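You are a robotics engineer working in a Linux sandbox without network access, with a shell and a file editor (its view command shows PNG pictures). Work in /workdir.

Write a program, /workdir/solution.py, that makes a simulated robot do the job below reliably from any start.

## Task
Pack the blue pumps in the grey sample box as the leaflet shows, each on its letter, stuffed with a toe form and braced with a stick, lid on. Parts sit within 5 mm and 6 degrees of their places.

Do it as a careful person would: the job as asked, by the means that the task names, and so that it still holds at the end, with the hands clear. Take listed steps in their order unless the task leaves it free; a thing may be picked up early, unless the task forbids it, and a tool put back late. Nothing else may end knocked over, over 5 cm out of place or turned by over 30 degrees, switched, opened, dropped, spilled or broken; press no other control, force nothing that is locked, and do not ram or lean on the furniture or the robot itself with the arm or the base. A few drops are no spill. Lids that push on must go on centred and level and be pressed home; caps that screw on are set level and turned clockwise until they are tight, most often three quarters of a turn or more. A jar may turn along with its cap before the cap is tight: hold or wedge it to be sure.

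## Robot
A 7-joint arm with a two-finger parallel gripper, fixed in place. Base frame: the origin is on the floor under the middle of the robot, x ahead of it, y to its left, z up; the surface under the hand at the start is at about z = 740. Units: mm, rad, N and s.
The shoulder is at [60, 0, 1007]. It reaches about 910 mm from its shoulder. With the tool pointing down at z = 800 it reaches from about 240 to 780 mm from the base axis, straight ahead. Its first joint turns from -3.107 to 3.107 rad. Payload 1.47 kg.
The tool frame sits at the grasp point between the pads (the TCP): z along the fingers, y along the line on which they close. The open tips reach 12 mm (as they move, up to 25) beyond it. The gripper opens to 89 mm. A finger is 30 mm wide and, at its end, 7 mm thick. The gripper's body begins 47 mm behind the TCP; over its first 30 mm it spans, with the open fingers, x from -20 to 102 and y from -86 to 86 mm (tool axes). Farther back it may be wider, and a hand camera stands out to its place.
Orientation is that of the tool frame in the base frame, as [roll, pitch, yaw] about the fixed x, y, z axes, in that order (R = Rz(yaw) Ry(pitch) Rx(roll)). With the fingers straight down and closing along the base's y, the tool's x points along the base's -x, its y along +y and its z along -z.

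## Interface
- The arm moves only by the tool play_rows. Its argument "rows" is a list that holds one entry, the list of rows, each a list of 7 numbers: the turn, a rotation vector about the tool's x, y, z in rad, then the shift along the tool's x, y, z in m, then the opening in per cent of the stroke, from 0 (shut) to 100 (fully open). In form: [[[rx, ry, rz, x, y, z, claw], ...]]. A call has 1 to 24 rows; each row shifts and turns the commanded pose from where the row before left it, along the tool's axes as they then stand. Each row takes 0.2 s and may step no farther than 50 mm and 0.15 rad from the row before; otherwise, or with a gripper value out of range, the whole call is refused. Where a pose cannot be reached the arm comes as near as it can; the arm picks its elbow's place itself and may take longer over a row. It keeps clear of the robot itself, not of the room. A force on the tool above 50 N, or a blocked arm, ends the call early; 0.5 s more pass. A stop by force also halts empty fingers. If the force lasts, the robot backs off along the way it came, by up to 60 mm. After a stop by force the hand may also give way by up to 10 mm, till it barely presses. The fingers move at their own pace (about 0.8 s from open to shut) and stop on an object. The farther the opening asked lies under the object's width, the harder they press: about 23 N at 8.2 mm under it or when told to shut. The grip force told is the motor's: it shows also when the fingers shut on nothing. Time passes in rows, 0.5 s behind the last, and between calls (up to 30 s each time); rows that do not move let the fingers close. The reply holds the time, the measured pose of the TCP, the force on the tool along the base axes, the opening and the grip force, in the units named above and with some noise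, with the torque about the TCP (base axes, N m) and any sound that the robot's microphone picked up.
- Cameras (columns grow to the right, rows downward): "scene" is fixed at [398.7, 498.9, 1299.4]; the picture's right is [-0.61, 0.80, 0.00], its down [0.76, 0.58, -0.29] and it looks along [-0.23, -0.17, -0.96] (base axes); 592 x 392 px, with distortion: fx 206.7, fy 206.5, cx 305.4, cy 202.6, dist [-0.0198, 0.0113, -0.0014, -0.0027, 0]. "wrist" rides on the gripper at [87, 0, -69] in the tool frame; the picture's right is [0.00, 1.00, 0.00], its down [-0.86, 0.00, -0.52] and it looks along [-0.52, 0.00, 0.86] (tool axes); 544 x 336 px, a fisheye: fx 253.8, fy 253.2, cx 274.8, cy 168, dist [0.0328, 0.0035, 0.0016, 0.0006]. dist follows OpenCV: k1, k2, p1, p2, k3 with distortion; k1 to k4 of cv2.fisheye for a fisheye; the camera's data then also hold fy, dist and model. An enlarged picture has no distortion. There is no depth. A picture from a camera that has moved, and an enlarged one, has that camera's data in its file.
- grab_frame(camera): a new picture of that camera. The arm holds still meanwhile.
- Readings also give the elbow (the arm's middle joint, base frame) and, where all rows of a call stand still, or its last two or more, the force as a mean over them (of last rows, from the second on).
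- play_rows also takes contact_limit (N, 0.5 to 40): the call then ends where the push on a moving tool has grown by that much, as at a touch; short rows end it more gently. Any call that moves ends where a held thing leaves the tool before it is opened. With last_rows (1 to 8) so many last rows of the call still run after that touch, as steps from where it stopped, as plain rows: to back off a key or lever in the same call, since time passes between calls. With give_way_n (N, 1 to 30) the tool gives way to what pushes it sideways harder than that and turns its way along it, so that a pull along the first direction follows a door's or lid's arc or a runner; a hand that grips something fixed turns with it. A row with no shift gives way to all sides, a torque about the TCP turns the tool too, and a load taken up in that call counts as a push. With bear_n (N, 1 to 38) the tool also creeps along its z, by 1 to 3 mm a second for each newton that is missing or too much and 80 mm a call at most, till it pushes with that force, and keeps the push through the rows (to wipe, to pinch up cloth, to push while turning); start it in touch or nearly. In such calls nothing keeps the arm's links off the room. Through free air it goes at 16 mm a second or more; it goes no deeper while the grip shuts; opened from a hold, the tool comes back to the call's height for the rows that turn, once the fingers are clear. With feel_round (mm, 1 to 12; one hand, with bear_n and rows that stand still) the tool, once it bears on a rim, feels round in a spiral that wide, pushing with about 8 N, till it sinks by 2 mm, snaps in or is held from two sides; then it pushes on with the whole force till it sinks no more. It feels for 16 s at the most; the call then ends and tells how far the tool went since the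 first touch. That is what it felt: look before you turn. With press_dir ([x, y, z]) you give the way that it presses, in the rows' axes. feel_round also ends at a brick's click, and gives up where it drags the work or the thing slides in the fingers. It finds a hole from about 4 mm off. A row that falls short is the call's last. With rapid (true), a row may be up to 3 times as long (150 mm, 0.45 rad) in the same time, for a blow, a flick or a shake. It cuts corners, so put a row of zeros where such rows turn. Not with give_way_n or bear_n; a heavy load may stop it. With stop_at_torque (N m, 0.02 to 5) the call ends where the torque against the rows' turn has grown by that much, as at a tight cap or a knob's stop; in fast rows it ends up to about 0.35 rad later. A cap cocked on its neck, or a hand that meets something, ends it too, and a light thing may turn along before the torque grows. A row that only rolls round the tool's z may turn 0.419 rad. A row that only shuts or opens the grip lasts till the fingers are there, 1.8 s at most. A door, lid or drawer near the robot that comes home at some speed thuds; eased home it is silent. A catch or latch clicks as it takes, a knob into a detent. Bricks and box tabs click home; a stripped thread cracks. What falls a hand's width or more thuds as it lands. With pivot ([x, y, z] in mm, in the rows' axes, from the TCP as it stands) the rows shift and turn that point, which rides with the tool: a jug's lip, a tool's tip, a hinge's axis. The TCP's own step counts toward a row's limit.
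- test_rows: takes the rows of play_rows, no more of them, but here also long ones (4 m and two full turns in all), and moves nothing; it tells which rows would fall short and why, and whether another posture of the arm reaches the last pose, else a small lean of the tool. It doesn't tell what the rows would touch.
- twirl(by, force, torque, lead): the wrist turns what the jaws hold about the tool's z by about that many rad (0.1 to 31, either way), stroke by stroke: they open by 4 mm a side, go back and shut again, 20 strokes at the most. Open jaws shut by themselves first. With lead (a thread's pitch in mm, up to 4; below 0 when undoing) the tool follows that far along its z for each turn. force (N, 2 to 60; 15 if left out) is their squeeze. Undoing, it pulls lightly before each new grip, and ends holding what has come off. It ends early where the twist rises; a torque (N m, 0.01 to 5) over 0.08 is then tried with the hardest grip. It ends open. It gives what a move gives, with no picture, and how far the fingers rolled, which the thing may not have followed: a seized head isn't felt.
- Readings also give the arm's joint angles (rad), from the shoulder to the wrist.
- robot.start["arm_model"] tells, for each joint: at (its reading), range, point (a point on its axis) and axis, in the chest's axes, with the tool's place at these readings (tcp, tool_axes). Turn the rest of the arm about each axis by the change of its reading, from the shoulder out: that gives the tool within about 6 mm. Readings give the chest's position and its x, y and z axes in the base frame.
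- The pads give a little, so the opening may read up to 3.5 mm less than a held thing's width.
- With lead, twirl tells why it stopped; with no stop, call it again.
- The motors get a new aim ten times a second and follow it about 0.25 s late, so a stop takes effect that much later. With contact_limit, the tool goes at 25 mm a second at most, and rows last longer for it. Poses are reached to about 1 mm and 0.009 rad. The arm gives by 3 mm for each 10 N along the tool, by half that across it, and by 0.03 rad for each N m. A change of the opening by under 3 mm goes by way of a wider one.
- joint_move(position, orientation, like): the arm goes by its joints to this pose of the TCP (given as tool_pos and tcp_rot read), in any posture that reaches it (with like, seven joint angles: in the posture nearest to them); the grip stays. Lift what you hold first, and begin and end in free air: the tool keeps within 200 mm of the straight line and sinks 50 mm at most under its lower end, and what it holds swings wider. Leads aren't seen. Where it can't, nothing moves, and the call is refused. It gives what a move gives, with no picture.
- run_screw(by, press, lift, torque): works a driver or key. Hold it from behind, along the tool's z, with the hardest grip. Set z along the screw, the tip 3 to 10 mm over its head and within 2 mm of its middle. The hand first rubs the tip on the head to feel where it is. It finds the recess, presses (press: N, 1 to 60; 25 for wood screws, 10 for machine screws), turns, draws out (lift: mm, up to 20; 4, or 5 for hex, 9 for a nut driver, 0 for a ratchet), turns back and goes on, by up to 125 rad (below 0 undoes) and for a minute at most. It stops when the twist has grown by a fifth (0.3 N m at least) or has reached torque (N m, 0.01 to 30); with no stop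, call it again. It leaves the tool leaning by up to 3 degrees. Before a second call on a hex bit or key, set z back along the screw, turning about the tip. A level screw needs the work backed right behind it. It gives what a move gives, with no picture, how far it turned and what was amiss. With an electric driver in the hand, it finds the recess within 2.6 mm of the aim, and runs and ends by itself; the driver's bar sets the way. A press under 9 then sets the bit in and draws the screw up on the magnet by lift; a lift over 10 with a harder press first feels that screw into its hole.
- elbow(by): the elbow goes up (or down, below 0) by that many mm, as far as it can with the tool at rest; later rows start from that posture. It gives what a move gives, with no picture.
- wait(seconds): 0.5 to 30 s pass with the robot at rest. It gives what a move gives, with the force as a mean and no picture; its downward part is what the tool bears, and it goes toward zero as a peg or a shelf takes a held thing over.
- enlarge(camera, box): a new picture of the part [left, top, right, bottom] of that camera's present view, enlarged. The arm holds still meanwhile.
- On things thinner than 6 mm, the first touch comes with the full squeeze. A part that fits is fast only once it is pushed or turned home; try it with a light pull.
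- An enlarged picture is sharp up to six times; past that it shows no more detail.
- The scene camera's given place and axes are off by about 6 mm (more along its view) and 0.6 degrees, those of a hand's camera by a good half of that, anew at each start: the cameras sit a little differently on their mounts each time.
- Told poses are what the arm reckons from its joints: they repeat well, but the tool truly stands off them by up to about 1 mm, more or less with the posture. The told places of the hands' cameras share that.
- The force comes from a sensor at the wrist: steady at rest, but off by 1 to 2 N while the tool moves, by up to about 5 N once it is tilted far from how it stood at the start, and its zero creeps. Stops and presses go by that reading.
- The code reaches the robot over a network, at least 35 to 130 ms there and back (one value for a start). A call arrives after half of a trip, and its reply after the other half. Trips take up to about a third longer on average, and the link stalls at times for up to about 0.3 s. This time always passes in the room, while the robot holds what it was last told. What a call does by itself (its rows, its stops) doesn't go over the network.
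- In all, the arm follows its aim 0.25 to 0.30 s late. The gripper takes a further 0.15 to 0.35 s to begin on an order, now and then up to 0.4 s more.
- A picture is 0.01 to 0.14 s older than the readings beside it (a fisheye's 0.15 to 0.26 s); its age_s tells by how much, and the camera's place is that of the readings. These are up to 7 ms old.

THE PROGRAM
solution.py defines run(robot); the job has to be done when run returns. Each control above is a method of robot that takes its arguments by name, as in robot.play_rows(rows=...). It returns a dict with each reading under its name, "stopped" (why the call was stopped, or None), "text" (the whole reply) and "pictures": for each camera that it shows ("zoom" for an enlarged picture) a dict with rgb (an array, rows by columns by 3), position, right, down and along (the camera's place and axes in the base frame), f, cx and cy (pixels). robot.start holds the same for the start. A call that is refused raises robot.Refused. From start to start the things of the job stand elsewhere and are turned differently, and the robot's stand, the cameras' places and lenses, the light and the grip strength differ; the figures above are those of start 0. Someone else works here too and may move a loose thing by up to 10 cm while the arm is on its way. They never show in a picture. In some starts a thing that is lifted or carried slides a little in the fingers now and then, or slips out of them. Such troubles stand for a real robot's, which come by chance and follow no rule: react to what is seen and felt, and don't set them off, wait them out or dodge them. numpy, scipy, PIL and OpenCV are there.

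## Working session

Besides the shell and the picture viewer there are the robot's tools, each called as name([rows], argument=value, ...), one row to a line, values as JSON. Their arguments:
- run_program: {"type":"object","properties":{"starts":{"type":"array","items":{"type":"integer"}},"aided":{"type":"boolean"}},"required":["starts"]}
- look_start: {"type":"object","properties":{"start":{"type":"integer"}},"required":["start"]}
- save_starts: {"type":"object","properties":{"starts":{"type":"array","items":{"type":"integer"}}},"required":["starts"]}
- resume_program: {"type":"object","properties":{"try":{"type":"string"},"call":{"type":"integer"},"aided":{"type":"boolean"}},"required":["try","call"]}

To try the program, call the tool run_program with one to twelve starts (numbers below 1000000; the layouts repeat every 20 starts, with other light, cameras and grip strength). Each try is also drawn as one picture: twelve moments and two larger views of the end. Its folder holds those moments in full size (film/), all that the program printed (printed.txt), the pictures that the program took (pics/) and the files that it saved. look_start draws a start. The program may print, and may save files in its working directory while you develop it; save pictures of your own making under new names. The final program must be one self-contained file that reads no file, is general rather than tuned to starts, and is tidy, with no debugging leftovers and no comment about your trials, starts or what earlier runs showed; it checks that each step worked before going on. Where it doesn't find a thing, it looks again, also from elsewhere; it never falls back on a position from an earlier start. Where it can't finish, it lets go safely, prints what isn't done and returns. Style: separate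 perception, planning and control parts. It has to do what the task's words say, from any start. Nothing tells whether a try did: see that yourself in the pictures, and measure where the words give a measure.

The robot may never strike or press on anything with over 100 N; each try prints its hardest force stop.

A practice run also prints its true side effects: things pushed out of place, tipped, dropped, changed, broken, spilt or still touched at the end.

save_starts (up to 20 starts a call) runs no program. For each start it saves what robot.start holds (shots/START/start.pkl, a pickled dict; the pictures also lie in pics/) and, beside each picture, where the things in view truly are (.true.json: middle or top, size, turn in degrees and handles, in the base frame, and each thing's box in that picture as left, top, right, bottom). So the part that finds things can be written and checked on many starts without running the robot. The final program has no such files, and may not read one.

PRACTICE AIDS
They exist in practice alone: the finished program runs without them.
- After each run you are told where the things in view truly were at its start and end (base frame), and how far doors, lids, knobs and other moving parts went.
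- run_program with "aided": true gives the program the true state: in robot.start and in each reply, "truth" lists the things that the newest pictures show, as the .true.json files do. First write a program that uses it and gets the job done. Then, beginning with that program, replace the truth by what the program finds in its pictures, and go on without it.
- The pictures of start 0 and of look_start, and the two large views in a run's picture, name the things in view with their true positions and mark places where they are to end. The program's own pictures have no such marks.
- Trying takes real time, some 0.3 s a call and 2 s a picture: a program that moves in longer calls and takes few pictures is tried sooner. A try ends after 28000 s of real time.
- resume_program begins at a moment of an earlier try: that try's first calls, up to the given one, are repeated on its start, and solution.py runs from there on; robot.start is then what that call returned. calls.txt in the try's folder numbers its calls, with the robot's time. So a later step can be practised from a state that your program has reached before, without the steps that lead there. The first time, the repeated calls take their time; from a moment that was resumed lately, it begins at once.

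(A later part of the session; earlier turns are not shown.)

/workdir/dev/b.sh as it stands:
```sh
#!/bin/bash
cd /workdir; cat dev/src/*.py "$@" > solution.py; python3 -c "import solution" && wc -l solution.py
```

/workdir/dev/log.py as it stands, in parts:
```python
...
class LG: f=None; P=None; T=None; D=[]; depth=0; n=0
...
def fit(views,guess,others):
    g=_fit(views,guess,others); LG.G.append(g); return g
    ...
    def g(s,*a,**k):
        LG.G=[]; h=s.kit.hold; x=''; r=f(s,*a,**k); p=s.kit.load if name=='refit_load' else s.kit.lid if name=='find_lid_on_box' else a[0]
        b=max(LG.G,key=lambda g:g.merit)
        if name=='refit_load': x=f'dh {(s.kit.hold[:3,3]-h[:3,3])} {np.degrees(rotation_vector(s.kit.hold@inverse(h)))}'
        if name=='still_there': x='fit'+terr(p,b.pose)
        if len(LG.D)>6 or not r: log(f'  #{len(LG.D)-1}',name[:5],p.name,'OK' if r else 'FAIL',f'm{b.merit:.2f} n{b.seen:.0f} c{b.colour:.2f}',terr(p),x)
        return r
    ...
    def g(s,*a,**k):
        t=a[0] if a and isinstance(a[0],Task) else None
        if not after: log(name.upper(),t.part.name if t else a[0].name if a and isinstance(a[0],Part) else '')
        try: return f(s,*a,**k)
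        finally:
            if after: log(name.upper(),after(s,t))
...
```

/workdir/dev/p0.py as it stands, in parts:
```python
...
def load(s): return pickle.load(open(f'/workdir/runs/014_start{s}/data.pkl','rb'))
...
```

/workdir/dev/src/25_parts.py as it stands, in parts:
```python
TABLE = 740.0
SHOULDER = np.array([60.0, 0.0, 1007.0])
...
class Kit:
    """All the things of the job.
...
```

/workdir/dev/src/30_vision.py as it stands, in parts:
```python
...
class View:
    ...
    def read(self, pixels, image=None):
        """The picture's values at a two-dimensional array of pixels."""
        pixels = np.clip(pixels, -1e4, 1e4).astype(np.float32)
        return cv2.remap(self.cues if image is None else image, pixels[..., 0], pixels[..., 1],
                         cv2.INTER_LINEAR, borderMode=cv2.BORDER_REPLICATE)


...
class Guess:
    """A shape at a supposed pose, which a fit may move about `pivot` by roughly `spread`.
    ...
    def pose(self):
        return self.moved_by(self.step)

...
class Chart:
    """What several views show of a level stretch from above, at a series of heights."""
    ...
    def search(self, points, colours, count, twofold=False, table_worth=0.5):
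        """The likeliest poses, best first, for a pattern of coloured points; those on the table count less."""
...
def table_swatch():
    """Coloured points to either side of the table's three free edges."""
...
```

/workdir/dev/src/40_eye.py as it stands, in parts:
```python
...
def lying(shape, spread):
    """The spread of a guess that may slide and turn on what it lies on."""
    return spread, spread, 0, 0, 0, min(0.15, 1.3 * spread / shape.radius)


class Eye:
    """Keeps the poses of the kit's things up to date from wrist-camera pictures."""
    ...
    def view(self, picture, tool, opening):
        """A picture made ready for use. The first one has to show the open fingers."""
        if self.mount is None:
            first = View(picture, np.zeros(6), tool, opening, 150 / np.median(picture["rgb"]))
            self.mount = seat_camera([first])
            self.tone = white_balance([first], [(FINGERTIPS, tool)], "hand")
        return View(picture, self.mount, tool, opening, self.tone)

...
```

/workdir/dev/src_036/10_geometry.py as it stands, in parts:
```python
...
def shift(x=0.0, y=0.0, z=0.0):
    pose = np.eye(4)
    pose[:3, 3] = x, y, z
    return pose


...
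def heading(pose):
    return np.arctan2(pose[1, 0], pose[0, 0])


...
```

```bash
cd /workdir && cat dev/src/30_vision.py
```

```text
# ======================================================================================
# Perception: cameras and model fitting
# ======================================================================================

# Brightness and two colour differences; the colour differences count more, since shade
# changes them less.
OPPONENT = np.array([[1 / 3, 1 / 3, 1 / 3], [1.6, -1.6, 0.0], [-0.8, -0.8, 1.6]], np.float32)
MOUNT_SPREAD = np.array([4.0, 4.0, 6.0, 0.007, 0.007, 0.007])
FINGERTIPS = Shape(fingertip_pieces())
LONG_STICK = Shape(stick_pieces(STICK_LENGTH + 180))


def tint(rgb):
    """Logarithms of the brightness and of two colour ratios; shade changes only the first."""
    logs = np.log(np.asarray(rgb, np.float32) + 15)
    return logs @ np.array([[1 / 3, 1, -0.5], [1 / 3, -1, -0.5], [1 / 3, 0, 1]], np.float32)


TINTS = tint(PALETTE)
TINT_SPREADS = np.hypot((0.25, 0.022, 0.034), 0.3 * (TINTS - tint(COLOURS["floor"])) * (0.6, 1, 1))


def likeness(tints, colours):
    """From 0 to 1, how well tints agree with colours of the palette."""
    misfit = np.sum(((tints - TINTS[colours]) / TINT_SPREADS[colours]) ** 2, axis=-1)
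    return (1 / (1 + (misfit / 4) ** 2)).astype(np.float32)


class View:
    """One picture with its camera."""

    def __init__(self, picture, mount=np.zeros(6), tool=np.eye(4), opening=FULL_OPENING, tone=1.0):
        self.rgb, self.tool = np.asarray(picture["rgb"]), tool
        self.told = shift(*picture["position"])
        axes = np.array([picture["right"], picture["down"], picture["along"]], float).T
        self.told[:3, :3] = Rotation.from_matrix(axes).as_matrix()
        self.focal = np.array([picture["f"], picture.get("fy", picture["f"])], float)
        self.centre = np.array([picture["cx"], picture["cy"]], float) - 0.5
        self.fisheye = picture["dist"] if picture.get("model") == "fisheye" else None
        self.size = np.array(self.rgb.shape[1::-1])
        self.hand = [(Shape(blocks(hand_bounds(opening)[:-3], "hand")), tool)]
        self.remount(mount)
        self.retone(tone)

    def retone(self, tone):
        toned = (self.rgb * tone).astype(np.float32)
        self.cues = cv2.GaussianBlur(toned, (0, 0), 0.7) @ OPPONENT.T
        self.tints = tint(cv2.GaussianBlur(toned, (0, 0), 1.0))

    def remount(self, mount):
        self.pose = self.told @ motion(mount)
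        self.origin = self.pose[:3, 3]

    def _bend(self, angle):
        square = angle * angle
        k1, k2, k3, k4 = self.fisheye
        return 1 + square * (k1 + square * (k2 + square * (k3 + square * k4)))

    def pixels_of(self, local):
        """Pixels of points that are given in the camera's own axes."""
        if self.fisheye is None:
            flat = local[..., :2] / np.maximum(local[..., 2:], 1e-3)
        else:
            radius = np.linalg.norm(local[..., :2], axis=-1, keepdims=True) + 1e-9
            angle = np.arctan2(radius, local[..., 2:])
            flat = local[..., :2] / radius * angle * self._bend(angle)
        return flat * self.focal + self.centre

    def project(self, points):
        return self.pixels_of((np.asarray(points, float) - self.origin) @ self.pose[:3, :3])

    def rays(self, pixels):
        flat = (np.asarray(pixels, float) - self.centre) / self.focal
        if self.fisheye is None:
            local = np.concatenate([flat, np.ones_like(flat[..., :1])], axis=-1)
        else:
            bent = np.linalg.norm(flat, axis=-1, keepdims=True) + 1e-9
            angle = bent
            for _ in range(8):
                angle = bent / self._bend(angle)
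            local = np.concatenate([flat / bent * np.sin(angle), np.cos(angle)], axis=-1)
        return unit(local) @ self.pose[:3, :3].T

    def shows(self, pixels, margin=3):
        inside = np.all((pixels > margin) & (pixels < self.size - 1 - margin), axis=-1)
        if self.fisheye is not None:
            inside &= np.linalg.norm(pixels - self.centre, axis=-1) < 0.49 * self.size[0]
        return inside

    def lattice(self, step):
        """Evenly spaced pixels, in rows and columns."""
        return np.stack(np.meshgrid(*(np.arange(step / 2, n, step) for n in self.size)), axis=-1)

    def read(self, pixels, image=None):
        """The picture's values at a two-dimensional array of pixels."""
        pixels = np.clip(pixels, -1e4, 1e4).astype(np.float32)
        return cv2.remap(self.cues if image is None else image, pixels[..., 0], pixels[..., 1],
                         cv2.INTER_LINEAR, borderMode=cv2.BORDER_REPLICATE)


def cast(origin, rays, scene):
    """Depth, colour and number of the first of the scene's (shape, pose) that each ray meets."""
    depth = np.full(len(rays), np.inf)
    colour = np.full(len(rays), COLOUR_INDEX["table"])
    owner = np.full(len(rays), -1)
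    for number, (shape, pose) in enumerate(scene):
        eye = (origin - pose[:3, 3]) @ pose[:3, :3]
        local = rays @ pose[:3, :3]
        reach = shape.middle - eye
        near = np.flatnonzero(reach @ reach - np.maximum(local @ reach, 0) ** 2 < shape.radius ** 2)
        if not len(near):
            continue
        a, b, c = (shape.triangles - eye).transpose(1, 0, 2)
        volume = np.sum(a * np.cross(b, c), axis=1)
        walls = [np.cross(p, q).T * np.sign(volume) for p, q in ((a, b), (b, c), (c, a))]
        for part in np.array_split(near, 1 + len(near) * len(volume) // 400000):
            u, v, w = (local[part] @ wall for wall in walls)
            with np.errstate(divide="ignore", invalid="ignore"):
                hits = np.where((u >= 0) & (v >= 0) & (w > 0), np.abs(volume) / (u + v + w), np.inf)
            first = hits.argmin(axis=1)
            found = hits[np.arange(len(part)), first]
            closer = found < depth[part]
            part = part[closer]
            depth[part], colour[part], owner[part] = found[closer], shape.colours[first[closer]], number
    return depth, colour, owner


class Outline:
    """Points on the edges of a shape that one view should show, and the steps found near them."""

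    def __init__(self, view, shape, pose, others, reach, count=260):
        self.view = view
        a, b, left, right = shape.corners[shape.edges.T]
        eye = carry(inverse(pose), view.origin)
        across = np.cross(a - eye, b - eye)
        folds = np.sum(across * (left - eye), axis=1) * np.sum(across * (right - eye), axis=1) > 0
        facing = unit(np.cross(b - a, left - a))
        hollow = np.sum(facing * unit(right - a), axis=1) * np.sign(np.sum(facing * (eye - a), axis=1))
        edges = np.flatnonzero(folds | (shape.marked & (hollow < 0.02)))
        lengths = np.linalg.norm(np.cross(unit(a - eye), unit(b - eye)), axis=1)[edges]
        ends = np.cumsum(lengths)
        spacing = max(ends[-1] / (2.5 * count), 3 / view.focal[0])
        stations = np.arange(spacing / 2, ends[-1], spacing)
        slot = np.searchsorted(ends, stations)
        self.edges, self.shares = edges[slot], ((ends[slot] - stations) / lengths[slot])[:, None]
        along = (b - a)[self.edges]
        self.points = a[self.edges] + along * self.shares
        world = carry(pose, self.points)
        self.pixels = view.project(world)
        tangents = unit(view.project(carry(pose, self.points + 0.2 * unit(along))) - self.pixels)
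        self.normals = tangents @ np.array([[0.0, 1.0], [-1.0, 0.0]])
        self.depths = np.linalg.norm(world - view.origin, axis=1)
        self._keep(view.shows(self.pixels))
        self.scene = [(shape, pose), *others]
        self._keep(cast(view.origin, view.rays(self.pixels), self.scene)[0] > self.depths - 1.0)
        self._predict_steps()
        self._measure_steps(reach)

    def _keep(self, chosen):
        for name in ("edges", "shares", "points", "pixels", "normals", "depths"):
            setattr(self, name, getattr(self, name)[chosen])

    def _predict_steps(self):
        """Drops points next to something in front, and notes the colours to either side."""
        view = self.view
        sides = self.pixels + np.array([-3.5, -1.0, 1.0, 3.5])[:, None, None] * self.normals
        depth, colour, owner = (values.reshape(4, -1) for values in
                                cast(view.origin, view.rays(sides.reshape(-1, 2)), self.scene))
        clear = ~np.any((owner > 0) & (depth < self.depths - 4), axis=0)
        clear &= np.any(owner[1:3] == 0, axis=0)
        self._keep(clear)
        self.steps = (PALETTE[colour[2]] - PALETTE[colour[1]])[clear] @ OPPONENT.T
        self.plain = np.linalg.norm(self.steps, axis=1) < 18

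    def _measure_steps(self, reach):
        """For each point, how well the picture shows its step at each offset across the edge."""
        self.scales = self.view.focal[0] / self.depths
        self.strength = np.zeros((0, 3))
        self.offsets = np.arange(-1.0, 2.0)
        if not len(self.points):
            return
        half = int(np.clip(reach * np.median(self.scales), 3, 90))
        self.offsets = np.arange(-half, half + 1.0)
        line = self.pixels[:, None] + np.arange(-half - 1, half + 2)[:, None] * self.normals[:, None]
        tangents = self.normals[:, None, ::-1] * (1, -1)
        profile = sum(self.view.read(line + k * tangents) for k in (-1.5, 0, 1.5)) / 3
        slope = profile[:, 2:] - profile[:, :-2]
        expected = np.linalg.norm(self.steps, axis=1, keepdims=True)
        signed = np.einsum("nkc,nc->nk", slope, unit(self.steps))
        signed *= np.clip(signed / (np.linalg.norm(slope, axis=2) + 1e-6) / 0.6, 0, 1)
        response = np.where(self.plain[:, None], np.linalg.norm(slope, axis=2), signed.clip(0))
        response *= self.view.shows(line[:, 1:-1], 1)
        self.strength = response ** 2 / (response ** 2 + (6 + 0.07 * expected) ** 2)
        self.response = response
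        self.weights = np.where(self.plain, 0.4, 1.0)

    def match(self, width):
        """Each point's offset in pixels to its best step within about this width, and its worth."""
        if not len(self.points):
            return np.zeros(0), np.zeros(0)
        low, mid, high = self.response[:, :-2], self.response[:, 1:-1], self.response[:, 2:]
        spread = np.maximum(width * self.scales, 1.2)[:, None]
        worth = self.strength[:, 1:-1] * ((mid >= low) & (mid > high))
        best = np.argmax(worth * np.exp(-0.5 * (self.offsets[1:-1] / spread) ** 2), axis=1)
        low, mid, high, worth = (v[np.arange(len(best)), best] for v in (low, mid, high, worth))
        fine = np.clip(0.5 * (low - high) / np.minimum(low - 2 * mid + high, -1e-6), -0.5, 0.5)
        return self.offsets[1:-1][best] + fine, worth * (worth > 0.2)

    def colouring(self):
        """How well the shape's visible faces have their colours, pixel by pixel."""
        low, high = self.pixels.min(axis=0), self.pixels.max(axis=0)
        pixels = np.random.default_rng(0).uniform(low, high, (400, 2))
        pixels = pixels[self.view.shows(pixels)]
        _, colours, owners = cast(self.view.origin, self.view.rays(pixels), self.scene)
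        return likeness(self.view.read(pixels[None], self.view.tints)[0], colours)[owners == 0]

    def hits(self):
        """From 0 to 1, how well each point lies on an edge."""
        offset, worth = self.match(1.0)
        return worth * np.exp(-0.5 * (offset / np.maximum(1.1 * self.scales, 1.0)) ** 2)

    def slide(self, pose, mount=np.eye(4)):
        """How far, in pixels across their edges, the points lie from where they were laid out."""
        local = carry(inverse(self.view.pose @ mount) @ pose, self.points)
        return np.sum((self.view.pixels_of(local) - self.pixels) * self.normals, axis=1)


class Guess:
    """A shape at a supposed pose, which a fit may move about `pivot` by roughly `spread`.

    The pose of a shape that rides with the tool is given in the tool's frame.  The colours of such
    a shape do not count, as it is in the hand's shade, nor do those of one that is said to be shaded.
    """

    def __init__(self, shape, pose, spread, pivot=None, rides=False, shaded=False):
        self.shape, self.start, self.spread = shape, pose, np.array(spread, float)
        self.rides, self.shaded = rides, rides or shaded
        self.pivot = shift(*pose[:3, 3]) if pivot is None else pivot
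        self.step = np.zeros(6)
        self.seen = self.support = self.colour = 0.0

    def moved_by(self, step):
        return self.pivot @ motion(step * self.spread) @ inverse(self.pivot) @ self.start

    @property
    def pose(self):
        return self.moved_by(self.step)

    @property
    def merit(self):
        """The share of the outline that lies on edges, less if little shows or its colours are wrong."""
        return self.support * self.seen / (self.seen + 8) * (1 if self.shaded else min(1, self.colour / 0.25))

    def placed(self, view, nudge=0.0):
        pose = self.moved_by(self.step + nudge)
        return view.tool @ pose if self.rides else pose

    def slopes(self, outline):
        """Pixels that each point of an outline slides for a unit step."""
        return np.stack([outline.slide(self.placed(outline.view, 0.01 * k)) for k in np.eye(6)], 1) / 0.01


def outlines(views, guesses, others, reach):
    """(guess's number, outline) for each guess in each view that shows some of it."""
    found = []
    for view in views:
        placed = [(guess.shape, guess.placed(view)) for guess in guesses]
        for k, guess in enumerate(guesses):
            around = placed[:k] + placed[k + 1:] + list(others) + view.hand
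            if guess.shape is FINGERTIPS:
                around = []
            outline = Outline(view, *placed[k], around, reach)
            if len(outline.points) > 5:
                found.append((k, outline))
    return found


def best_step(seen, slopes, tries=1500):
    """The step, within about two units, that lays the outlines' points on their strongest edges."""
    random = np.random.default_rng(0)
    leaders = np.zeros((1, 6))
    for scatter, slack in ((1.0, 2.0), (0.35, 1.2), (0.12, 0.7)):
        steps = leaders[np.arange(tries) % len(leaders)] + scatter * random.normal(size=(tries, 6))
        steps[:len(leaders)] = leaders
        gain = np.zeros(tries)
        for outline, slope in zip(seen, slopes):
            blur = max(slack * np.median(outline.scales), 0.8)
            kernel = np.exp(-0.5 * (np.arange(-12, 13) / blur) ** 2)
            padded = np.pad(outline.strength, ((0, 0), (13, 13)))
            soft = np.max([w * padded[:, k:k + len(outline.offsets) + 2] for k, w in enumerate(kernel)], axis=0)
            slots = np.clip(np.rint(steps @ slope.T) - outline.offsets[0] + 1, 0, soft.shape[1] - 1).astype(int)
            gain += soft[np.arange(len(soft)), slots] @ outline.weights
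        gain *= 1 - 0.004 * np.sum(steps ** 2, axis=1)
        leaders = steps[np.argsort(-gain)[:12]]
    return leaders[0]


def settle(views, guesses, others, widths, mount=None):
    """Moves the guesses onto the edges near them; with `mount`, also refits the camera's seat."""
    for width in widths:
        seen = outlines(views, guesses, others, 2.5 * width)
        if not seen:
            break
        rows, offsets, worths, noises, reaches = [], [], [], [], []
        for k, outline in seen:
            row = np.zeros((len(outline.points), len(guesses) + 1, 6))
            row[:, k] = guesses[k].slopes(outline)
            if mount is not None:
                row[:, -1] = mount_slopes(outline, guesses[k].placed(outline.view))
            offset, worth = outline.match(width)
            rows.append(row.reshape(len(row), -1))
            offsets.append(offset)
            worths.append(worth * outline.weights * min(1, 60 / len(row)))
            noises.append(np.hypot(0.4, 0.4 * outline.scales))
            reaches.append(np.maximum(0.7 * width * outline.scales, 0.9))
        rows, offsets, worths, noises, reaches = map(np.concatenate, (rows, offsets, worths, noises, reaches))
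        so_far = np.concatenate([guess.step for guess in guesses]
                                + [np.zeros(6) if mount is None else mount / MOUNT_SPREAD])
        step = np.zeros(len(so_far))
        for _ in range(8):
            weights = worths / (noises * (1 + ((offsets - rows @ step) / reaches) ** 2)) ** 2
            step = np.linalg.solve(rows.T @ (rows * weights[:, None]) + np.eye(len(step)),
                                   rows.T @ (weights * offsets) - so_far)
        for guess, change in zip(guesses, step.reshape(-1, 6)):
            guess.step = guess.step + change
        if mount is not None:
            mount = mount + step[-6:] * MOUNT_SPREAD
            for view in views:
                view.remount(mount)
    rate(views, guesses, others)
    return mount


def mount_slopes(outline, pose):
    return np.stack([outline.slide(pose, motion(0.01 * k * MOUNT_SPREAD)) for k in np.eye(6)], 1) / 0.01


def rate(views, guesses, others):
    """Notes how much of each guess's outline is in view, and what share of that lies on edges."""
    totals = np.zeros((len(guesses), 3))
    for k, outline in outlines(views, guesses, others, 3):
        total, colouring = outline.weights.sum(), outline.colouring()
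        totals[k] += total, outline.hits() @ outline.weights, total * colouring.sum() / max(len(colouring), 1)
    for guess, (total, hit, coloured) in zip(guesses, totals):
        guess.seen, guess.support, guess.colour = total, hit / max(total, 1e-6), coloured / max(total, 1e-6)


def fit(views, guess, others):
    """Searches round a guess for its shape, and settles it there."""
    reach = 2.2 * max(guess.spread[:3].max(), guess.spread[3:].max() * guess.shape.radius * 0.7)
    seen = [outline for _, outline in outlines(views, [guess], others, reach)]
    if seen:
        guess.step = guess.step + best_step(seen, [guess.slopes(outline) for outline in seen])
        settle(views, [guess], others, (2.5, 1.4, 0.9))
    return guess


def between_ends(views, pose, others):
    """A stick's pose, shifted along it to where the edges of its sides begin and end."""
    shifts, gains = np.arange(-90, 91.0), 0.0
    for _, outline in outlines(views, [Guess(LONG_STICK, pose, np.zeros(6))], others, 3):
        past_end = np.abs(outline.points[:, 0] - shifts[:, None]) - STICK_LENGTH / 2
        gains = gains + (past_end < 0) @ ((outline.hits() - 0.25) / outline.scales)
    gains = gains - 0.001 * np.abs(shifts)
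    return pose @ shift(shifts[np.argmax(gains)])


def seat_camera(views):
    """A first estimate of how the camera sits on the hand, from where it sees the open fingers."""
    fingers = Guess(FINGERTIPS, np.eye(4), np.zeros(6), rides=True)
    mount = np.zeros(6)
    for _ in range(2):
        seen = [outline for _, outline in outlines(views, [fingers], [], 16)]
        shifts = np.array([1, 1, 1, 0, 0, 0])
        slopes = [mount_slopes(outline, outline.view.tool) * shifts for outline in seen]
        mount = mount + best_step(seen, slopes) * shifts * MOUNT_SPREAD
        for view in views:
            view.remount(mount)
    return settle(views, [fingers], [], (1.5, 0.8), mount)


def white_balance(views, scene, colour):
    """Gains for red, green and blue that give what has a known colour in the scene that colour."""
    samples = []
    for view in views:
        pixels = view.lattice(4).reshape(-1, 2)
        _, colours, owners = cast(view.origin, view.rays(pixels), scene + view.hand * (colour != "hand"))
        pixels = pixels[(colours == COLOUR_INDEX[colour]) & (owners == 0) & view.shows(pixels)]
        if len(pixels):
            samples.append(view.read(pixels[None], cv2.GaussianBlur(view.rgb.astype(np.float32), (0, 0), 1.5))[0])
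    return COLOURS[colour] / np.median(np.concatenate(samples), axis=0)


class Chart:
    """What several views show of a level stretch from above, at a series of heights."""

    UNSEEN = 0.15

    def __init__(self, views, middle, size, cell, hiding=()):
        self.views, self.cell = views, cell
        self.frame = middle @ shift(-size[0] / 2, -size[1] / 2)
        x, y = np.meshgrid(*(np.arange(0, extent, cell) for extent in size), indexing="ij")
        self.points = carry(self.frame, np.stack([x, y, 0 * x], axis=-1))
        self.open = [self._open_pixels(view, [*view.hand, *hiding]) for view in views]
        self.layers = {}

    def _open_pixels(self, view, hiding):
        """Where no known thing stands between the camera and the stretch."""
        pixels = view.lattice(4)
        rays = view.rays(pixels.reshape(-1, 2))
        depth = np.minimum(cast(view.origin, rays, hiding)[0], 1e5)
        free = (view.origin[2] + depth * rays[:, 2] < self.frame[2, 3] + 3).reshape(pixels.shape[:2])
        return cv2.resize((free & view.shows(pixels)).astype(np.float32), tuple(view.size.tolist()))

    def evidence(self, level, colour):
        """How much each cell of a level looks like a colour; steep views count most."""
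        if level not in self.layers:
            points, self.layers[level] = self.points + 10 * level * UP, []
            for view, free in zip(self.views, self.open):
                pixels = view.project(points)
                weight = unit(view.origin - points)[..., 2].clip(0) ** 6 * view.shows(pixels)
                weight *= view.read(pixels, free) > 0.99
                self.layers[level].append((weight.astype(np.float32), view.read(pixels, view.tints)))
        total, weights, table = 0.003 * self.UNSEEN, 0.003, COLOUR_INDEX["table"]
        for weight, tints in self.layers[level]:
            rival = 0 if colour == table else 0.8 * likeness(tints, table)
            total, weights = total + weight * likeness(tints, colour) * (1 - rival), weights + weight
        return total / weights

    def search(self, points, colours, count, twofold=False, table_worth=0.5):
        """The likeliest poses, best first, for a pattern of coloured points; those on the table count less."""
        reach = np.linalg.norm(points[:, :2], axis=1).max()
        pad, (rows, columns) = int(reach / self.cell) + 2, self.points.shape[:2]
        keys = list(zip(np.rint(points[:, 2] / 10).astype(int), colours))
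        padded = {key: np.pad(self.evidence(*key), pad, constant_values=self.UNSEEN)
                  * (table_worth if key[1] == COLOUR_INDEX["table"] else 1) for key in set(keys)}
        angles = np.arange(0, np.pi * (2 - twofold), min(rad(15), 1.3 * self.cell / reach))
        scores = np.zeros((len(angles), rows, columns), np.float32)
        for angle, score in zip(angles, scores):
            cells = np.rint(carry(turn(z=angle), points)[:, :2] / self.cell).astype(int) + pad
            for (i, j), key in zip(cells, keys):
                score += padded[key][i:i + rows, j:j + columns]
        poses = []
        for _ in range(count):
            k, i, j = np.unravel_index(scores.argmax(), scores.shape)
            poses.append(self.frame @ shift(i * self.cell, j * self.cell) @ turn(z=angles[k]))
            near = int(np.ceil(0.3 * reach / self.cell))
            alike = np.abs(wrap((angles - angles[k]) * (1 + twofold))) < rad(35) * (1 + twofold)
            scores[alike, max(i - near, 0):i + near + 1, max(j - near, 0):j + near + 1] = -1
        return poses


def swatch(scene, margin, count=170):
    """Points on and round some shapes with the colours that they show from anywhere well above."""
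    corners = np.concatenate([carry(pose, shape.corners) for shape, pose in scene])
    low, high = corners.min(axis=0), corners.max(axis=0)
    random = np.random.default_rng(0)
    border = 4 + 2 * margin + 0.25 * high[2]
    aims = random.uniform(low - (border, border, 0), high + (border, border, 0), (3000, 3))
    eyes = (low + high) / 2 + 3000 * np.array([(x, y, 1) for x in (-0.2, 0.2) for y in (-0.2, 0.2)])
    eye = eyes[random.integers(len(eyes), size=len(aims))]
    points, colours = np.zeros_like(aims), np.zeros(len(aims), int)
    for origin in eyes:
        mine = np.all(eye == origin, axis=1)
        rays = unit(aims[mine] - origin)
        depth, colours[mine], _ = cast(origin, rays, scene)
        points[mine] = origin + rays * np.minimum(depth, (-1 - origin[2]) / rays[:, 2])[:, None]
    steady = np.all([cast(origin, unit(points - origin), scene)[1] == colours for origin in eyes], axis=0)
    points, colours = points[steady], colours[steady]
    odds = 1 / np.sqrt(np.bincount(colours))[colours]
    chosen = random.choice(len(points), count, replace=False, p=odds / odds.sum())
    return points[chosen], colours[chosen]


def table_swatch():
    """Coloured points to either side of the table's three free edges."""
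    marks = []
    for gap_to_edge in (12, 30):
        for y in np.linspace(-TABLE_SIDE + 30, TABLE_SIDE - 30, 30):
            marks += [(gap_to_edge, y, "table"), (-gap_to_edge, y, "ground")]
        for x, (side, colour) in itertools.product(np.linspace(20, TABLE_DEPTH - 20, 16), ((1, "steel"), (-1, "green"))):
            marks += [(x, side * (TABLE_SIDE - gap_to_edge), "table"), (x, side * (TABLE_SIDE + gap_to_edge), colour)]
    return np.array([(x, y, 0) for x, y, _ in marks]), np.array([COLOUR_INDEX[colour] for *_, colour in marks])
```

View /workdir/runs/050_start131/pics/002_wrist.png

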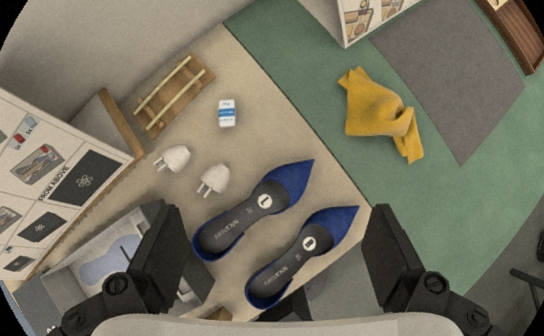

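```bash
cd /workdir && cat dev/r.py; cat dev/t_survey.py; cat dev/log.py; ls runs | grep -E "start(11|31|51|71|91|111|131|9|29|49|69|89|109|129)$"
```

```text
"replay helpers for logged runs"
exec(open('/workdir/dev/off.py').read()); exec(open('/workdir/dev/aid.py').read())
def rload(name): return pickle.load(open(glob.glob(f'/workdir/runs/{name}*/data.pkl')[0],'rb'))
def state(e):
    k=Kit()
    for p,T,h in zip(k.parts,e['poses'],e['hosts']): p.pose=T; p.host=None if h is None else k.parts[h]
    if e['load'] is not None: k.take(k.parts[e['load']],e['hold'])
    E=Eye(k); E.mount=e['mount']; E.tone=e['tone']
    return k,E,E.view(e['pic'],e['tool'],e['opening'])
def tr(e,name): return [t for t in e['truth'] if t['name']==name]
"re-run the survey's locating on recorded pictures: t_survey.py k n"
exec(open('/workdir/dev/r.py').read()); import time
F=sorted(f for f in glob.glob('/workdir/runs/0[2-9]*/data.pkl') if f>'/workdir/runs/026')[int(sys.argv[1])::int(sys.argv[2])]; bad=0;n=0;t0=time.time()
for f in F:
    D=pickle.load(open(f,'rb'))
    if len(D)<6 or D[0]['n']>3 or not D[0]['truth']: continue
    k=Kit(); E=Eye(k); T=Kit(); V=[E.view(e['pic'],e['tool'],e['opening']) for e in D[:4]]; n+=1
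    for e in D[:4]: take_truth(T,e['truth'])
    o=[]
    if not E.find_table(V[:1]): print(f[14:25],'no table',[e['n'] for e in D[:5]]); continue
    for p in k.parts[1:]:
        E.locate(p,V)
        if p is k.lid: E.balance(V)
    if all(p.pose is not None for p in k.pumps): E.tell_pumps_apart(V)
    for p in k.parts[1:]:
        c=[q for q in T.parts if q.name==p.name and q.pose is not None]
        if p.pose is None: o.append(p.name+' missing')
        elif c:
            d,a=min(gap(p.nearest(p.pose,q.pose),q.pose) for q in c)
            if d>7 or a>.1: o.append(f'{p.name} {d:.0f} {np.degrees(a):.0f}')
    if o: bad+=1; print(f[14:25],o)
print(bad,'bad of',n,f'{time.time()-t0:.0f}s')
# ---- dev logging (monkeypatch)
exec(open('/workdir/dev/aid.py').read())
import pickle,traceback,time as _t
class LG: f=None; P=None; T=None; D=[]; depth=0; n=0
def log(*a):
    LG.f.write(f"[{LG.P.arm.reply['time']:.0f}|{LG.n}] "+' '.join(map(str,a))+'\n'); LG.f.flush()
def terr(part,pose=None):
    pose=part.pose if pose is None else pose
    c=[q for q in LG.T.parts if q.name==part.name and q.pose is not None]
    if not c or pose is None: return '-'
    q=min(c,key=lambda q:gap(q.pose,pose)[0]); e=min((inverse(q.pose@s)@pose for s in part.symmetries),key=lambda e:abs(heading(e)))
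    return f"({e[0,3]:.1f},{e[1,3]:.1f},{e[2,3]:.1f},{np.degrees(heading(e)):.1f}|t{np.degrees(tilt(pose)):.0f}/{q.truth.get('tilt')})"
_note=Arm._note
NAMES={'divider':'box divider','left pump':'left blue pump','right pump':'right blue pump','toe form':'pulp toe form','stick':'shoe stick','carton':'heel tip carton','sachet':'drying sachet','lid':'sample box lid'}
LG.rel=None; LG.W={}
def watch(arm,T):
    k=LG.P.kit; held=None
    if k.load:
        c=carry(arm.pose@k.hold,k.load.shape.middle); C=[t for t in T if t['name']==NAMES[k.load.name]]
        if C:
            held=min(C,key=lambda t:np.linalg.norm(c-t['centre'])); rel=carry(inverse(arm.pose),held['centre'])
            if LG.rel is not None and np.linalg.norm(rel-LG.rel)>2.5: log('  SLIDE',k.load.name,rel-LG.rel,'at',carry(inverse(k.station.pose),held['centre']).round(),'tilt',held.get('tilt'))
            LG.rel=rel
    else: LG.rel=None
    for t in T:
        if t is held or sum(u['name']==t['name'] for u in T)>1 or t['name'] in('pulp toe form','shoe stick'): LG.W.pop(t['name'],0); continue
        o=LG.W.get(t['name']); c=np.array(t['centre'],float); LG.W[t['name']]=c
        if o is not None and np.linalg.norm(c-o)>8: log('  MOVED',t['name'],c-o,'tilt',t.get('tilt'))
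def note(s,r):
    _note(s,r); LG.n+=1
    if LG.P and 'truth' in r: watch(s,r['truth'])
    if s.stopped and LG.P: log('  STOP',s.stopped[11:58],'F',s.force,'w',s.opening)
def picture(s):
    r=LG.r=s.robot.grab_frame(camera='wrist'); LG.n+=1
    if 'truth' in r:
        for p in LG.T.parts[1:]:
            if sum(t['name']==getattr(p,'truth',{}).get('name') for t in r['truth'])==2: p.pose=None
        take_truth(LG.T,r['truth'])
    return r['pictures']['wrist']
Arm._note=note; Arm.picture=picture
_fo=Arm.follow
def fo(s,poses,step=48.0,**o):
    r=_fo(s,poses,step,**o); d,a=gap(s.pose,poses[-1])
    if r and (d>2.5 or a>.02) and 'bear_n' not in o: log(f'  short {d:.1f} {a:.3f} q',np.degrees(s.joints).round().astype(int))
    return r
Arm.follow=fo
_so=Arm.set_opening
def so(s,o):
    _so(s,o)
    if o==0: log('  shut',s.opening)
Arm.set_opening=so
_look=Packer.look
def look(s):
    v=_look(s); k=s.kit
    LG.D.append(dict(pic=LG.r['pictures']['wrist'],tool=s.arm.pose.copy(),opening=s.arm.opening,truth=LG.r.get('truth'),n=LG.n,poses=[p.pose for p in k.parts],hosts=[k.parts.index(p.host) if p.host else None for p in k.parts],load=k.parts.index(k.load) if k.load else None,hold=k.hold,mount=s.eye.mount,tone=s.eye.tone))
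    return v
Packer.look=look
_fit=fit
def fit(views,guess,others):
    g=_fit(views,guess,others); LG.G.append(g); return g
LG.G=[]
def wrap_eye(name):
    f=getattr(Eye,name)
    def g(s,*a,**k):
        LG.G=[]; h=s.kit.hold; x=''; r=f(s,*a,**k); p=s.kit.load if name=='refit_load' else s.kit.lid if name=='find_lid_on_box' else a[0]
        b=max(LG.G,key=lambda g:g.merit)
        if name=='refit_load': x=f'dh {(s.kit.hold[:3,3]-h[:3,3])} {np.degrees(rotation_vector(s.kit.hold@inverse(h)))}'
        if name=='still_there': x='fit'+terr(p,b.pose)
        if len(LG.D)>6 or not r: log(f'  #{len(LG.D)-1}',name[:5],p.name,'OK' if r else 'FAIL',f'm{b.merit:.2f} n{b.seen:.0f} c{b.colour:.2f}',terr(p),x)
        return r
    setattr(Eye,name,g)
for n_ in ('find_near','locate','track','refit_load','still_there','find_lid_on_box'): wrap_eye(n_)
def wrap_job(name,after=None):
    f=getattr(Packer,name)
    def g(s,*a,**k):
        t=a[0] if a and isinstance(a[0],Task) else None
        if not after: log(name.upper(),t.part.name if t else a[0].name if a and isinstance(a[0],Part) else '')
        try: return f(s,*a,**k)
        finally:
            if after: log(name.upper(),after(s,t))
    setattr(Packer,name,g)
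def true_misfit(s,t):
    def tr(p):
        c=[q for q in LG.T.parts if q.name==p.name and q.pose is not None]
        return min(c,key=lambda q:gap(q.pose,p.pose)[0]).pose if c else p.pose
    seat=tr(t.host)@t.seat; e=inverse(seat)@t.part.nearest(tr(t.part),seat); m=inverse(t.host.pose@t.seat)@t.part.nearest(t.part.pose,t.host.pose@t.seat)
    return f'{t.part.name} est {m[:3,3]} {np.degrees(heading(m)):.1f} true {e[:3,3]} {np.degrees(heading(e)):.1f}'
for n_ in ('drag','fetch','deliver','press_lid','move_box','nudge_lid','take_back','review','give_up','put_back'): wrap_job(n_)
wrap_job('seated',true_misfit)
wrap_job('survey',lambda s,t:' '.join(p.name[:7]+terr(p).split('|')[0] for p in s.kit.parts[1:]))
_init=Packer.__init__
def init(s,r): _init(s,r); LG.P=s
Packer.__init__=init
_run=run
def run(robot):
    global print
    LG.f=open('log.txt','w'); LG.T=Kit(); LG.D=[]; LG.n=-1; LG.P=None
    print=lambda *a: log('PRINT',' '.join(map(str,a))[:90])
    try: _run(robot)
    except Exception: log('CRASH',traceback.format_exc()[-900:])
    finally:
        log('END cpu',round(_t.process_time())); pickle.dump(LG.D,open('data.pkl','wb'))
_uw=Packer.unwind
def uw(s,g):
    q=np.degrees(s.arm.joints).round().astype(int); r=_uw(s,g)
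    if r: log('UNWIND',q,'->',np.degrees(s.arm.joints).round().astype(int))
    return r
Packer.unwind=uw
_tv=Packer.travel
def tv(s,g):
    _tv(s,g)
    if abs(s.arm.joints[2])>.6: log('  q',np.degrees(s.arm.joints).round().astype(int),'r',round(to_polar(g)[1]))
Packer.travel=tv
014_start29
014_start31
026_start49
026_start51
027_start69
027_start71
030_start71
036_start89
036_start91
042_start109
042_start111
050_start129
050_start131
```

```bash
cd /workdir && export OMP_NUM_THREADS=1 OPENBLAS_NUM_THREADS=1 && dev/b.sh >/dev/null && cat dev/off.py | head -40 && cat > /tmp/t.py <<'E'
exec(open('/workdir/dev/r.py').read())
for f in sorted(glob.glob('/workdir/runs/0[2-9]*/data.pkl')):
    if f<'/workdir/runs/036': continue
    D=pickle.load(open(f,'rb'))
    if not D or D[0]['n']>3: continue
    e=D[0]
    k=Kit(); E=Eye(k); V=[E.view(e['pic'],e['tool'],e['opening'])]
    st=k.station
    spots = Chart(V, shift(*SHOULDER[:2], TABLE), (1600, 1600), 14).search(*table_swatch(), 3, table_worth=1)
    G=[fit(V, Guess(st.shape, spot, lying(st.shape, 15)), []) for spot in spots]
    print(f[14:26],np.round(E.tone,2),' | '.join(f'{g.pose[0,3]:.0f},{g.pose[1,3]:.0f},{np.degrees(heading(g.pose)):.1f} m{g.merit:.2f} s{g.support:.2f} c{g.colour:.2f}' for g in G[:2]))
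E
python3 /tmp/t.py
```

```text
"offline helpers on top of src"
import sys,glob,json,pickle,os
for f in sorted(glob.glob('/workdir/dev/src/*.py')): exec(compile(open(f).read(),f,'exec'))
def save(n,im): cv2.imwrite(f'/workdir/dev/v/{n}.png',np.ascontiguousarray(im[:,:,::-1]) if im.ndim==3 else im)
def pic(path):
    c=json.load(open(path[:-4]+'.json')); c['rgb']=cv2.imread(path)[:,:,::-1].copy(); return c
def calviews(n='005'):
    C=pickle.load(open(f'/workdir/dev/cal_{n}.pkl','rb')); V={}
    for k,c in C.items():
        d=dict(c); d.update(position=c['p'],right=c['R'][0],down=c['R'][1],along=c['R'][2],cx=c['cx']+.5,cy=c['cy']+.5); V[k]=View(d)
    return V
def draw(view,items,others=(),sc=1,width=1.5,crop=False):
    im=cv2.resize(view.rgb,None,fx=sc,fy=sc,interpolation=cv2.INTER_CUBIC); P=[]
    for i,(s,p) in enumerate(items):
        o=Outline(view,s,p,[x for j,x in enumerate(items) if j!=i]+list(others),4); off,w=o.match(width)
        for q,a,b,pl,k in zip(o.pixels,off,w,o.plain,o.scales):
            col=(0,255,0) if b>0 and abs(a)<max(1.2,k*.8) else ((255,160,0) if pl else (255,0,0))
            u,v=((q+.5)*sc).astype(int); im[v:v+1+(sc>1),u:u+1+(sc>1)]=col
        P.append(o.pixels)
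    if crop:
        P=np.vstack(P)*sc
        if len(P):
            c=(P.min(0)+P.max(0))/2; h=int((P.max(0)-P.min(0)).max()/2+12); im=cv2.resize(cv2.getRectSubPix(im,(2*h,2*h),tuple(map(float,np.round(c)+.5))),(crop,crop),interpolation=cv2.INTER_AREA)
        else: im=cv2.resize(im,(crop,crop))
    return im
def grid(ims,cols):
    H=max(i.shape[0] for i in ims);W=max(i.shape[1] for i in ims)
    ims=[cv2.copyMakeBorder(i,0,H-i.shape[0],0,W-i.shape[1],0) for i in ims]
    while len(ims)%cols: ims.append(np.zeros_like(ims[0]))
    return np.vstack([np.hstack(ims[r:r+cols]) for r in range(0,len(ims),cols)])
def shapefit(build,x0,sig,views,others=(),widths=(4,3,2,1.5,1,1,.8),verbose=True,count=400):
    "build(x)->list of (pieces,pose)"
    x=np.array(x0,float); x0=x.copy(); sig=np.broadcast_to(np.array(sig,float),x.shape)
    for wd in widths:
        items=[(Shape(p),T) for p,T in build(x)]
        O=[(i,Outline(v,s,T,[y for j,y in enumerate(items) if j!=i]+list(others),wd*2.5,count)) for v in views for i,(s,T) in enumerate(items)]
        O=[(i,o) for i,o in O if len(o.points)]
        M=[o.match(wd) for _,o in O]
        off=np.concatenate([m[0]/o.scales for m,(_,o) in zip(M,O)]); w=np.concatenate([m[1]*o.weights for m,(_,o) in zip(M,O)])
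        def sl(x):
036_start86/ [1.3 1.2 1.2] 298,3,-0.2 m0.49 s0.50 c0.53 | 760,-78,-89.3 m0.17 s0.17 c0.45
036_start89/ [1.1 1.1 1. ] 301,100,-0.1 m0.51 s0.52 c0.49 | 664,101,-0.6 m0.17 s0.17 c0.34
036_start90/ [1.2 1.1 0.9] 211,212,45.1 m0.51 s0.52 c0.45 | 516,516,-135.1 m0.21 s0.22 c0.29
036_start91/ [1.2 1.1 1. ] 199,100,-0.1 m0.42 s0.44 c0.70 | 540,111,-6.8 m0.12 s0.13 c0.48
036_start92/ [1.5 1.5 1.5] 214,213,45.3 m0.49 s0.51 c0.50 | 439,645,135.0 m0.18 s0.19 c0.32
036_start93/ [1.9 1.8 1.7] 212,211,45.1 m0.53 s0.54 c0.51 | 520,520,-135.0 m0.24 s0.25 c0.31
036_start94/ [1.3 1.4 1.4] 214,211,44.9 m0.48 s0.49 c0.43 | 429,434,40.2 m0.12 s0.13 c0.35
036_start95/ [1.4 1.4 1.4] 213,210,44.9 m0.44 s0.46 c0.60 | 485,163,-25.6 m0.06 s0.06 c0.29
038_start90/ [1.2 1.1 0.9] 211,212,45.1 m0.51 s0.52 c0.45 | 516,516,-135.1 m0.21 s0.22 c0.29
039_start100 [1.  1.1 1.1] 211,211,45.1 m0.56 s0.57 c0.47 | 314,314,-134.9 m0.17 s0.17 c0.32
039_start101 [1.4 1.4 1.5] 300,2,-0.1 m0.53 s0.54 c0.39 | 300,-221,-0.1 m0.23 s0.24 c0.39
039_start102 [1.4 1.4 1.5] 298,-1,0.1 m0.50 s0.51 c0.45 | 711,-2,180.0 m0.19 s0.24 c0.20
039_start83/ [1.2 1.1 1. ] 300,-3,0.2 m0.50 s0.51 c0.44 | 712,-0,-179.4 m0.26 s0.27 c0.32
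039_start96/ [1.3 1.3 1.2] 300,-2,-0.0 m0.48 s0.49 c0.60 | 747,-2,179.9 m0.27 s0.28 c0.36
039_start97/ [1.6 1.5 1.4] 211,211,45.1 m0.45 s0.46 c0.48 | 362,718,-44.8 m0.20 s0.21 c0.32
039_start98/ [1.5 1.4 1.3] 212,211,44.8 m0.45 s0.47 c0.55 | 522,160,-21.2 m0.06 s0.07 c0.33
039_start99/ [1.2 1.2 1.2] 298,0,0.0 m0.52 s0.54 c0.51 | 709,1,-179.9 m0.24 s0.25 c0.33
041_start101 [1.4 1.4 1.5] 300,2,-0.1 m0.53 s0.54 c0.39 | 300,-221,-0.1 m0.23 s0.24 c0.39
042_start103 [1.2 1.2 1.2] 299,1,0.1 m0.46 s0.47 c0.45 | 705,-5,178.7 m0.21 s0.21 c0.27
042_start104 [1.1 1.1 1. ] 213,210,45.0 m0.48 s0.49 c0.52 | 446,453,38.4 m0.17 s0.17 c0.39
042_start105 [1.5 1.4 1.3] 211,213,45.0 m0.50 s0.51 c0.50 | 504,505,-135.2 m0.28 s0.28 c0.30
042_start106 [1.4 1.3 1.2] 301,-5,0.3 m0.45 s0.46 c0.50 | 661,-1,-2.4 m0.16 s0.17 c0.39
042_start107 [1.1 1.2 1.2] 213,211,45.1 m0.52 s0.53 c0.45 | 515,515,-134.8 m0.23 s0.24 c0.28
042_start108 [1.1 1.1 1.2] 213,211,45.1 m0.52 s0.54 c0.53 | 618,465,-44.8 m0.16 s0.16 c0.45
042_start109 [1.5 1.6 1.6] 298,97,0.1 m0.53 s0.54 c0.39 | 726,96,179.9 m0.22 s0.24 c0.23
042_start110 [1.5 1.4 1.3] 211,210,44.9 m0.45 s0.46 c0.60 | 521,160,-20.8 m0.09 s0.09 c0.37
042_start111 [1.  1.  0.9] 279,106,-0.3 m0.26 s0.26 c0.45 | 541,113,-6.6 m0.12 s0.13 c0.45
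042_start112 [1.  1.1 1.1] 213,209,45.2 m0.46 s0.47 c0.44 | 431,443,36.2 m0.09 s0.10 c0.39
042_start113 [1.3 1.3 1.2] 213,218,44.8 m0.43 s0.44 c0.45 | 439,621,128.7 m0.11 s0.12 c0.30
042_start114 [1.3 1.2 1.1] 214,211,45.1 m0.49 s0.50 c0.47 | 513,511,-134.9 m0.29 s0.30 c0.35
043_start108 [1.1 1.1 1.2] 213,211,45.1 m0.52 s0.54 c0.53 | 618,465,-44.8 m0.16 s0.16 c0.45
044_start108 [1.1 1.1 1.2] 213,211,45.1 m0.52 s0.54 c0.53 | 618,465,-44.8 m0.16 s0.16 c0.45
045_start108 [1.1 1.1 1.2] 213,211,45.1 m0.52 s0.54 c0.53 | 618,465,-44.8 m0.16 s0.16 c0.45
046_start108 [1.1 1.1 1.2] 213,211,45.1 m0.52 s0.54 c0.53 | 618,465,-44.8 m0.16 s0.16 c0.45
047_start108 [1.1 1.1 1.2] 213,211,45.1 m0.52 s0.54 c0.53 | 618,465,-44.8 m0.16 s0.16 c0.45
048_start108 [1.1 1.1 1.2] 213,211,45.1 m0.52 s0.54 c0.53 | 618,465,-44.8 m0.16 s0.16 c0.45
049_start112 [1.1 1.1 1.1] 213,210,45.1 m0.48 s0.50 c0.45 | 433,443,37.3 m0.10 s0.10 c0.39
049_start115 [1.2 1.2 1.2] 212,214,44.9 m0.53 s0.55 c0.49 | 502,502,-135.2 m0.26 s0.26 c0.30
049_start116 [1.5 1.4 1.4] 300,-1,0.1 m0.50 s0.51 c0.48 | 616,12,-7.6 m0.13 s0.13 c0.42
049_start117 [1.4 1.4 1.4] 212,214,44.8 m0.48 s0.49 c0.49 | 552,-128,45.1 m0.11 s0.11 c0.33
049_start118 [1.7 1.5 1.4] 212,210,45.1 m0.48 s0.49 c0.51 | 513,513,-134.7 m0.22 s0.23 c0.30
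049_start119 [1.4 1.4 1.1] 299,1,-0.1 m0.45 s0.46 c0.63 | 497,-209,-73.3 m0.07 s0.07 c0.38
049_start120 [1.3 1.2 1.1] 212,212,44.8 m0.53 s0.54 c0.42 | 514,513,-134.9 m0.29 s0.30 c0.30
049_start121 [1.  1.  0.9] 298,-2,-0.1 m0.45 s0.46 c0.61 | 471,-278,-65.2 m0.06 s0.06 c0.39
049_start122 [1.2 1.3 1.2] 298,-2,0.1 m0.53 s0.54 c0.45 | 628,9,-7.0 m0.12 s0.13 c0.39
049_start123 [1.2 1.1 1.1] 300,2,-0.0 m0.50 s0.52 c0.49 | 712,3,-179.7 m0.26 s0.27 c0.30
049_start124 [1.5 1.4 1.4] 209,213,44.9 m0.51 s0.53 c0.47 | 507,511,-134.9 m0.22 s0.23 c0.24
049_start125 [0.9 1.  0.9] 214,213,44.6 m0.41 s0.42 c0.58 | 521,154,-21.1 m0.07 s0.07 c0.38
050_start115 [1.2 1.2 1.1] 213,212,45.0 m0.55 s0.56 c0.50 | 502,501,-135.1 m0.25 s0.26 c0.32
050_start122 [1.2 1.3 1.2] 298,-4,0.2 m0.51 s0.52 c0.45 | 627,7,-6.8 m0.12 s0.12 c0.39
050_start126 [1.6 1.5 1.3] 301,1,0.1 m0.45 s0.47 c0.50 | 546,431,87.6 m0.17 s0.17 c0.33
050_start127 [1.3 1.2 1.1] 214,213,45.3 m0.52 s0.53 c0.42 | 169,469,-47.6 m0.12 s0.12 c0.40
050_start128 [1.2 1.2 1.2] 212,211,45.1 m0.50 s0.51 c0.56 | 522,521,-135.0 m0.22 s0.22 c0.36
050_start129 [1.3 1.3 1.3] 300,98,0.3 m0.48 s0.49 c0.48 | 299,330,0.1 m0.24 s0.24 c0.35
050_start130 [1.4 1.3 1.2] 214,210,45.1 m0.52 s0.53 c0.49 | 515,512,-134.6 m0.26 s0.27 c0.32
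050_start131 [1.2 1.2 1.2] 293,102,-0.0 m0.27 s0.28 c0.54 | 536,115,-6.5 m0.11 s0.12 c0.42
050_start132 [1.2 1.2 1.1] 210,214,44.9 m0.49 s0.50 c0.49 | 439,643,134.8 m0.19 s0.19 c0.32
050_start133 [1.2 1.1 1. ] 212,209,45.1 m0.49 s0.50 c0.52 | 462,148,-21.2 m0.06 s0.06 c0.31
050_start134 [1.1 1.1 1. ] 208,214,45.0 m0.52 s0.54 c0.50 | 509,513,-135.1 m0.22 s0.23 c0.25
050_start135 [1.2 1.1 1. ] 214,213,45.0 m0.48 s0.49 c0.47 | 507,504,-135.3 m0.28 s0.28 c0.29
```

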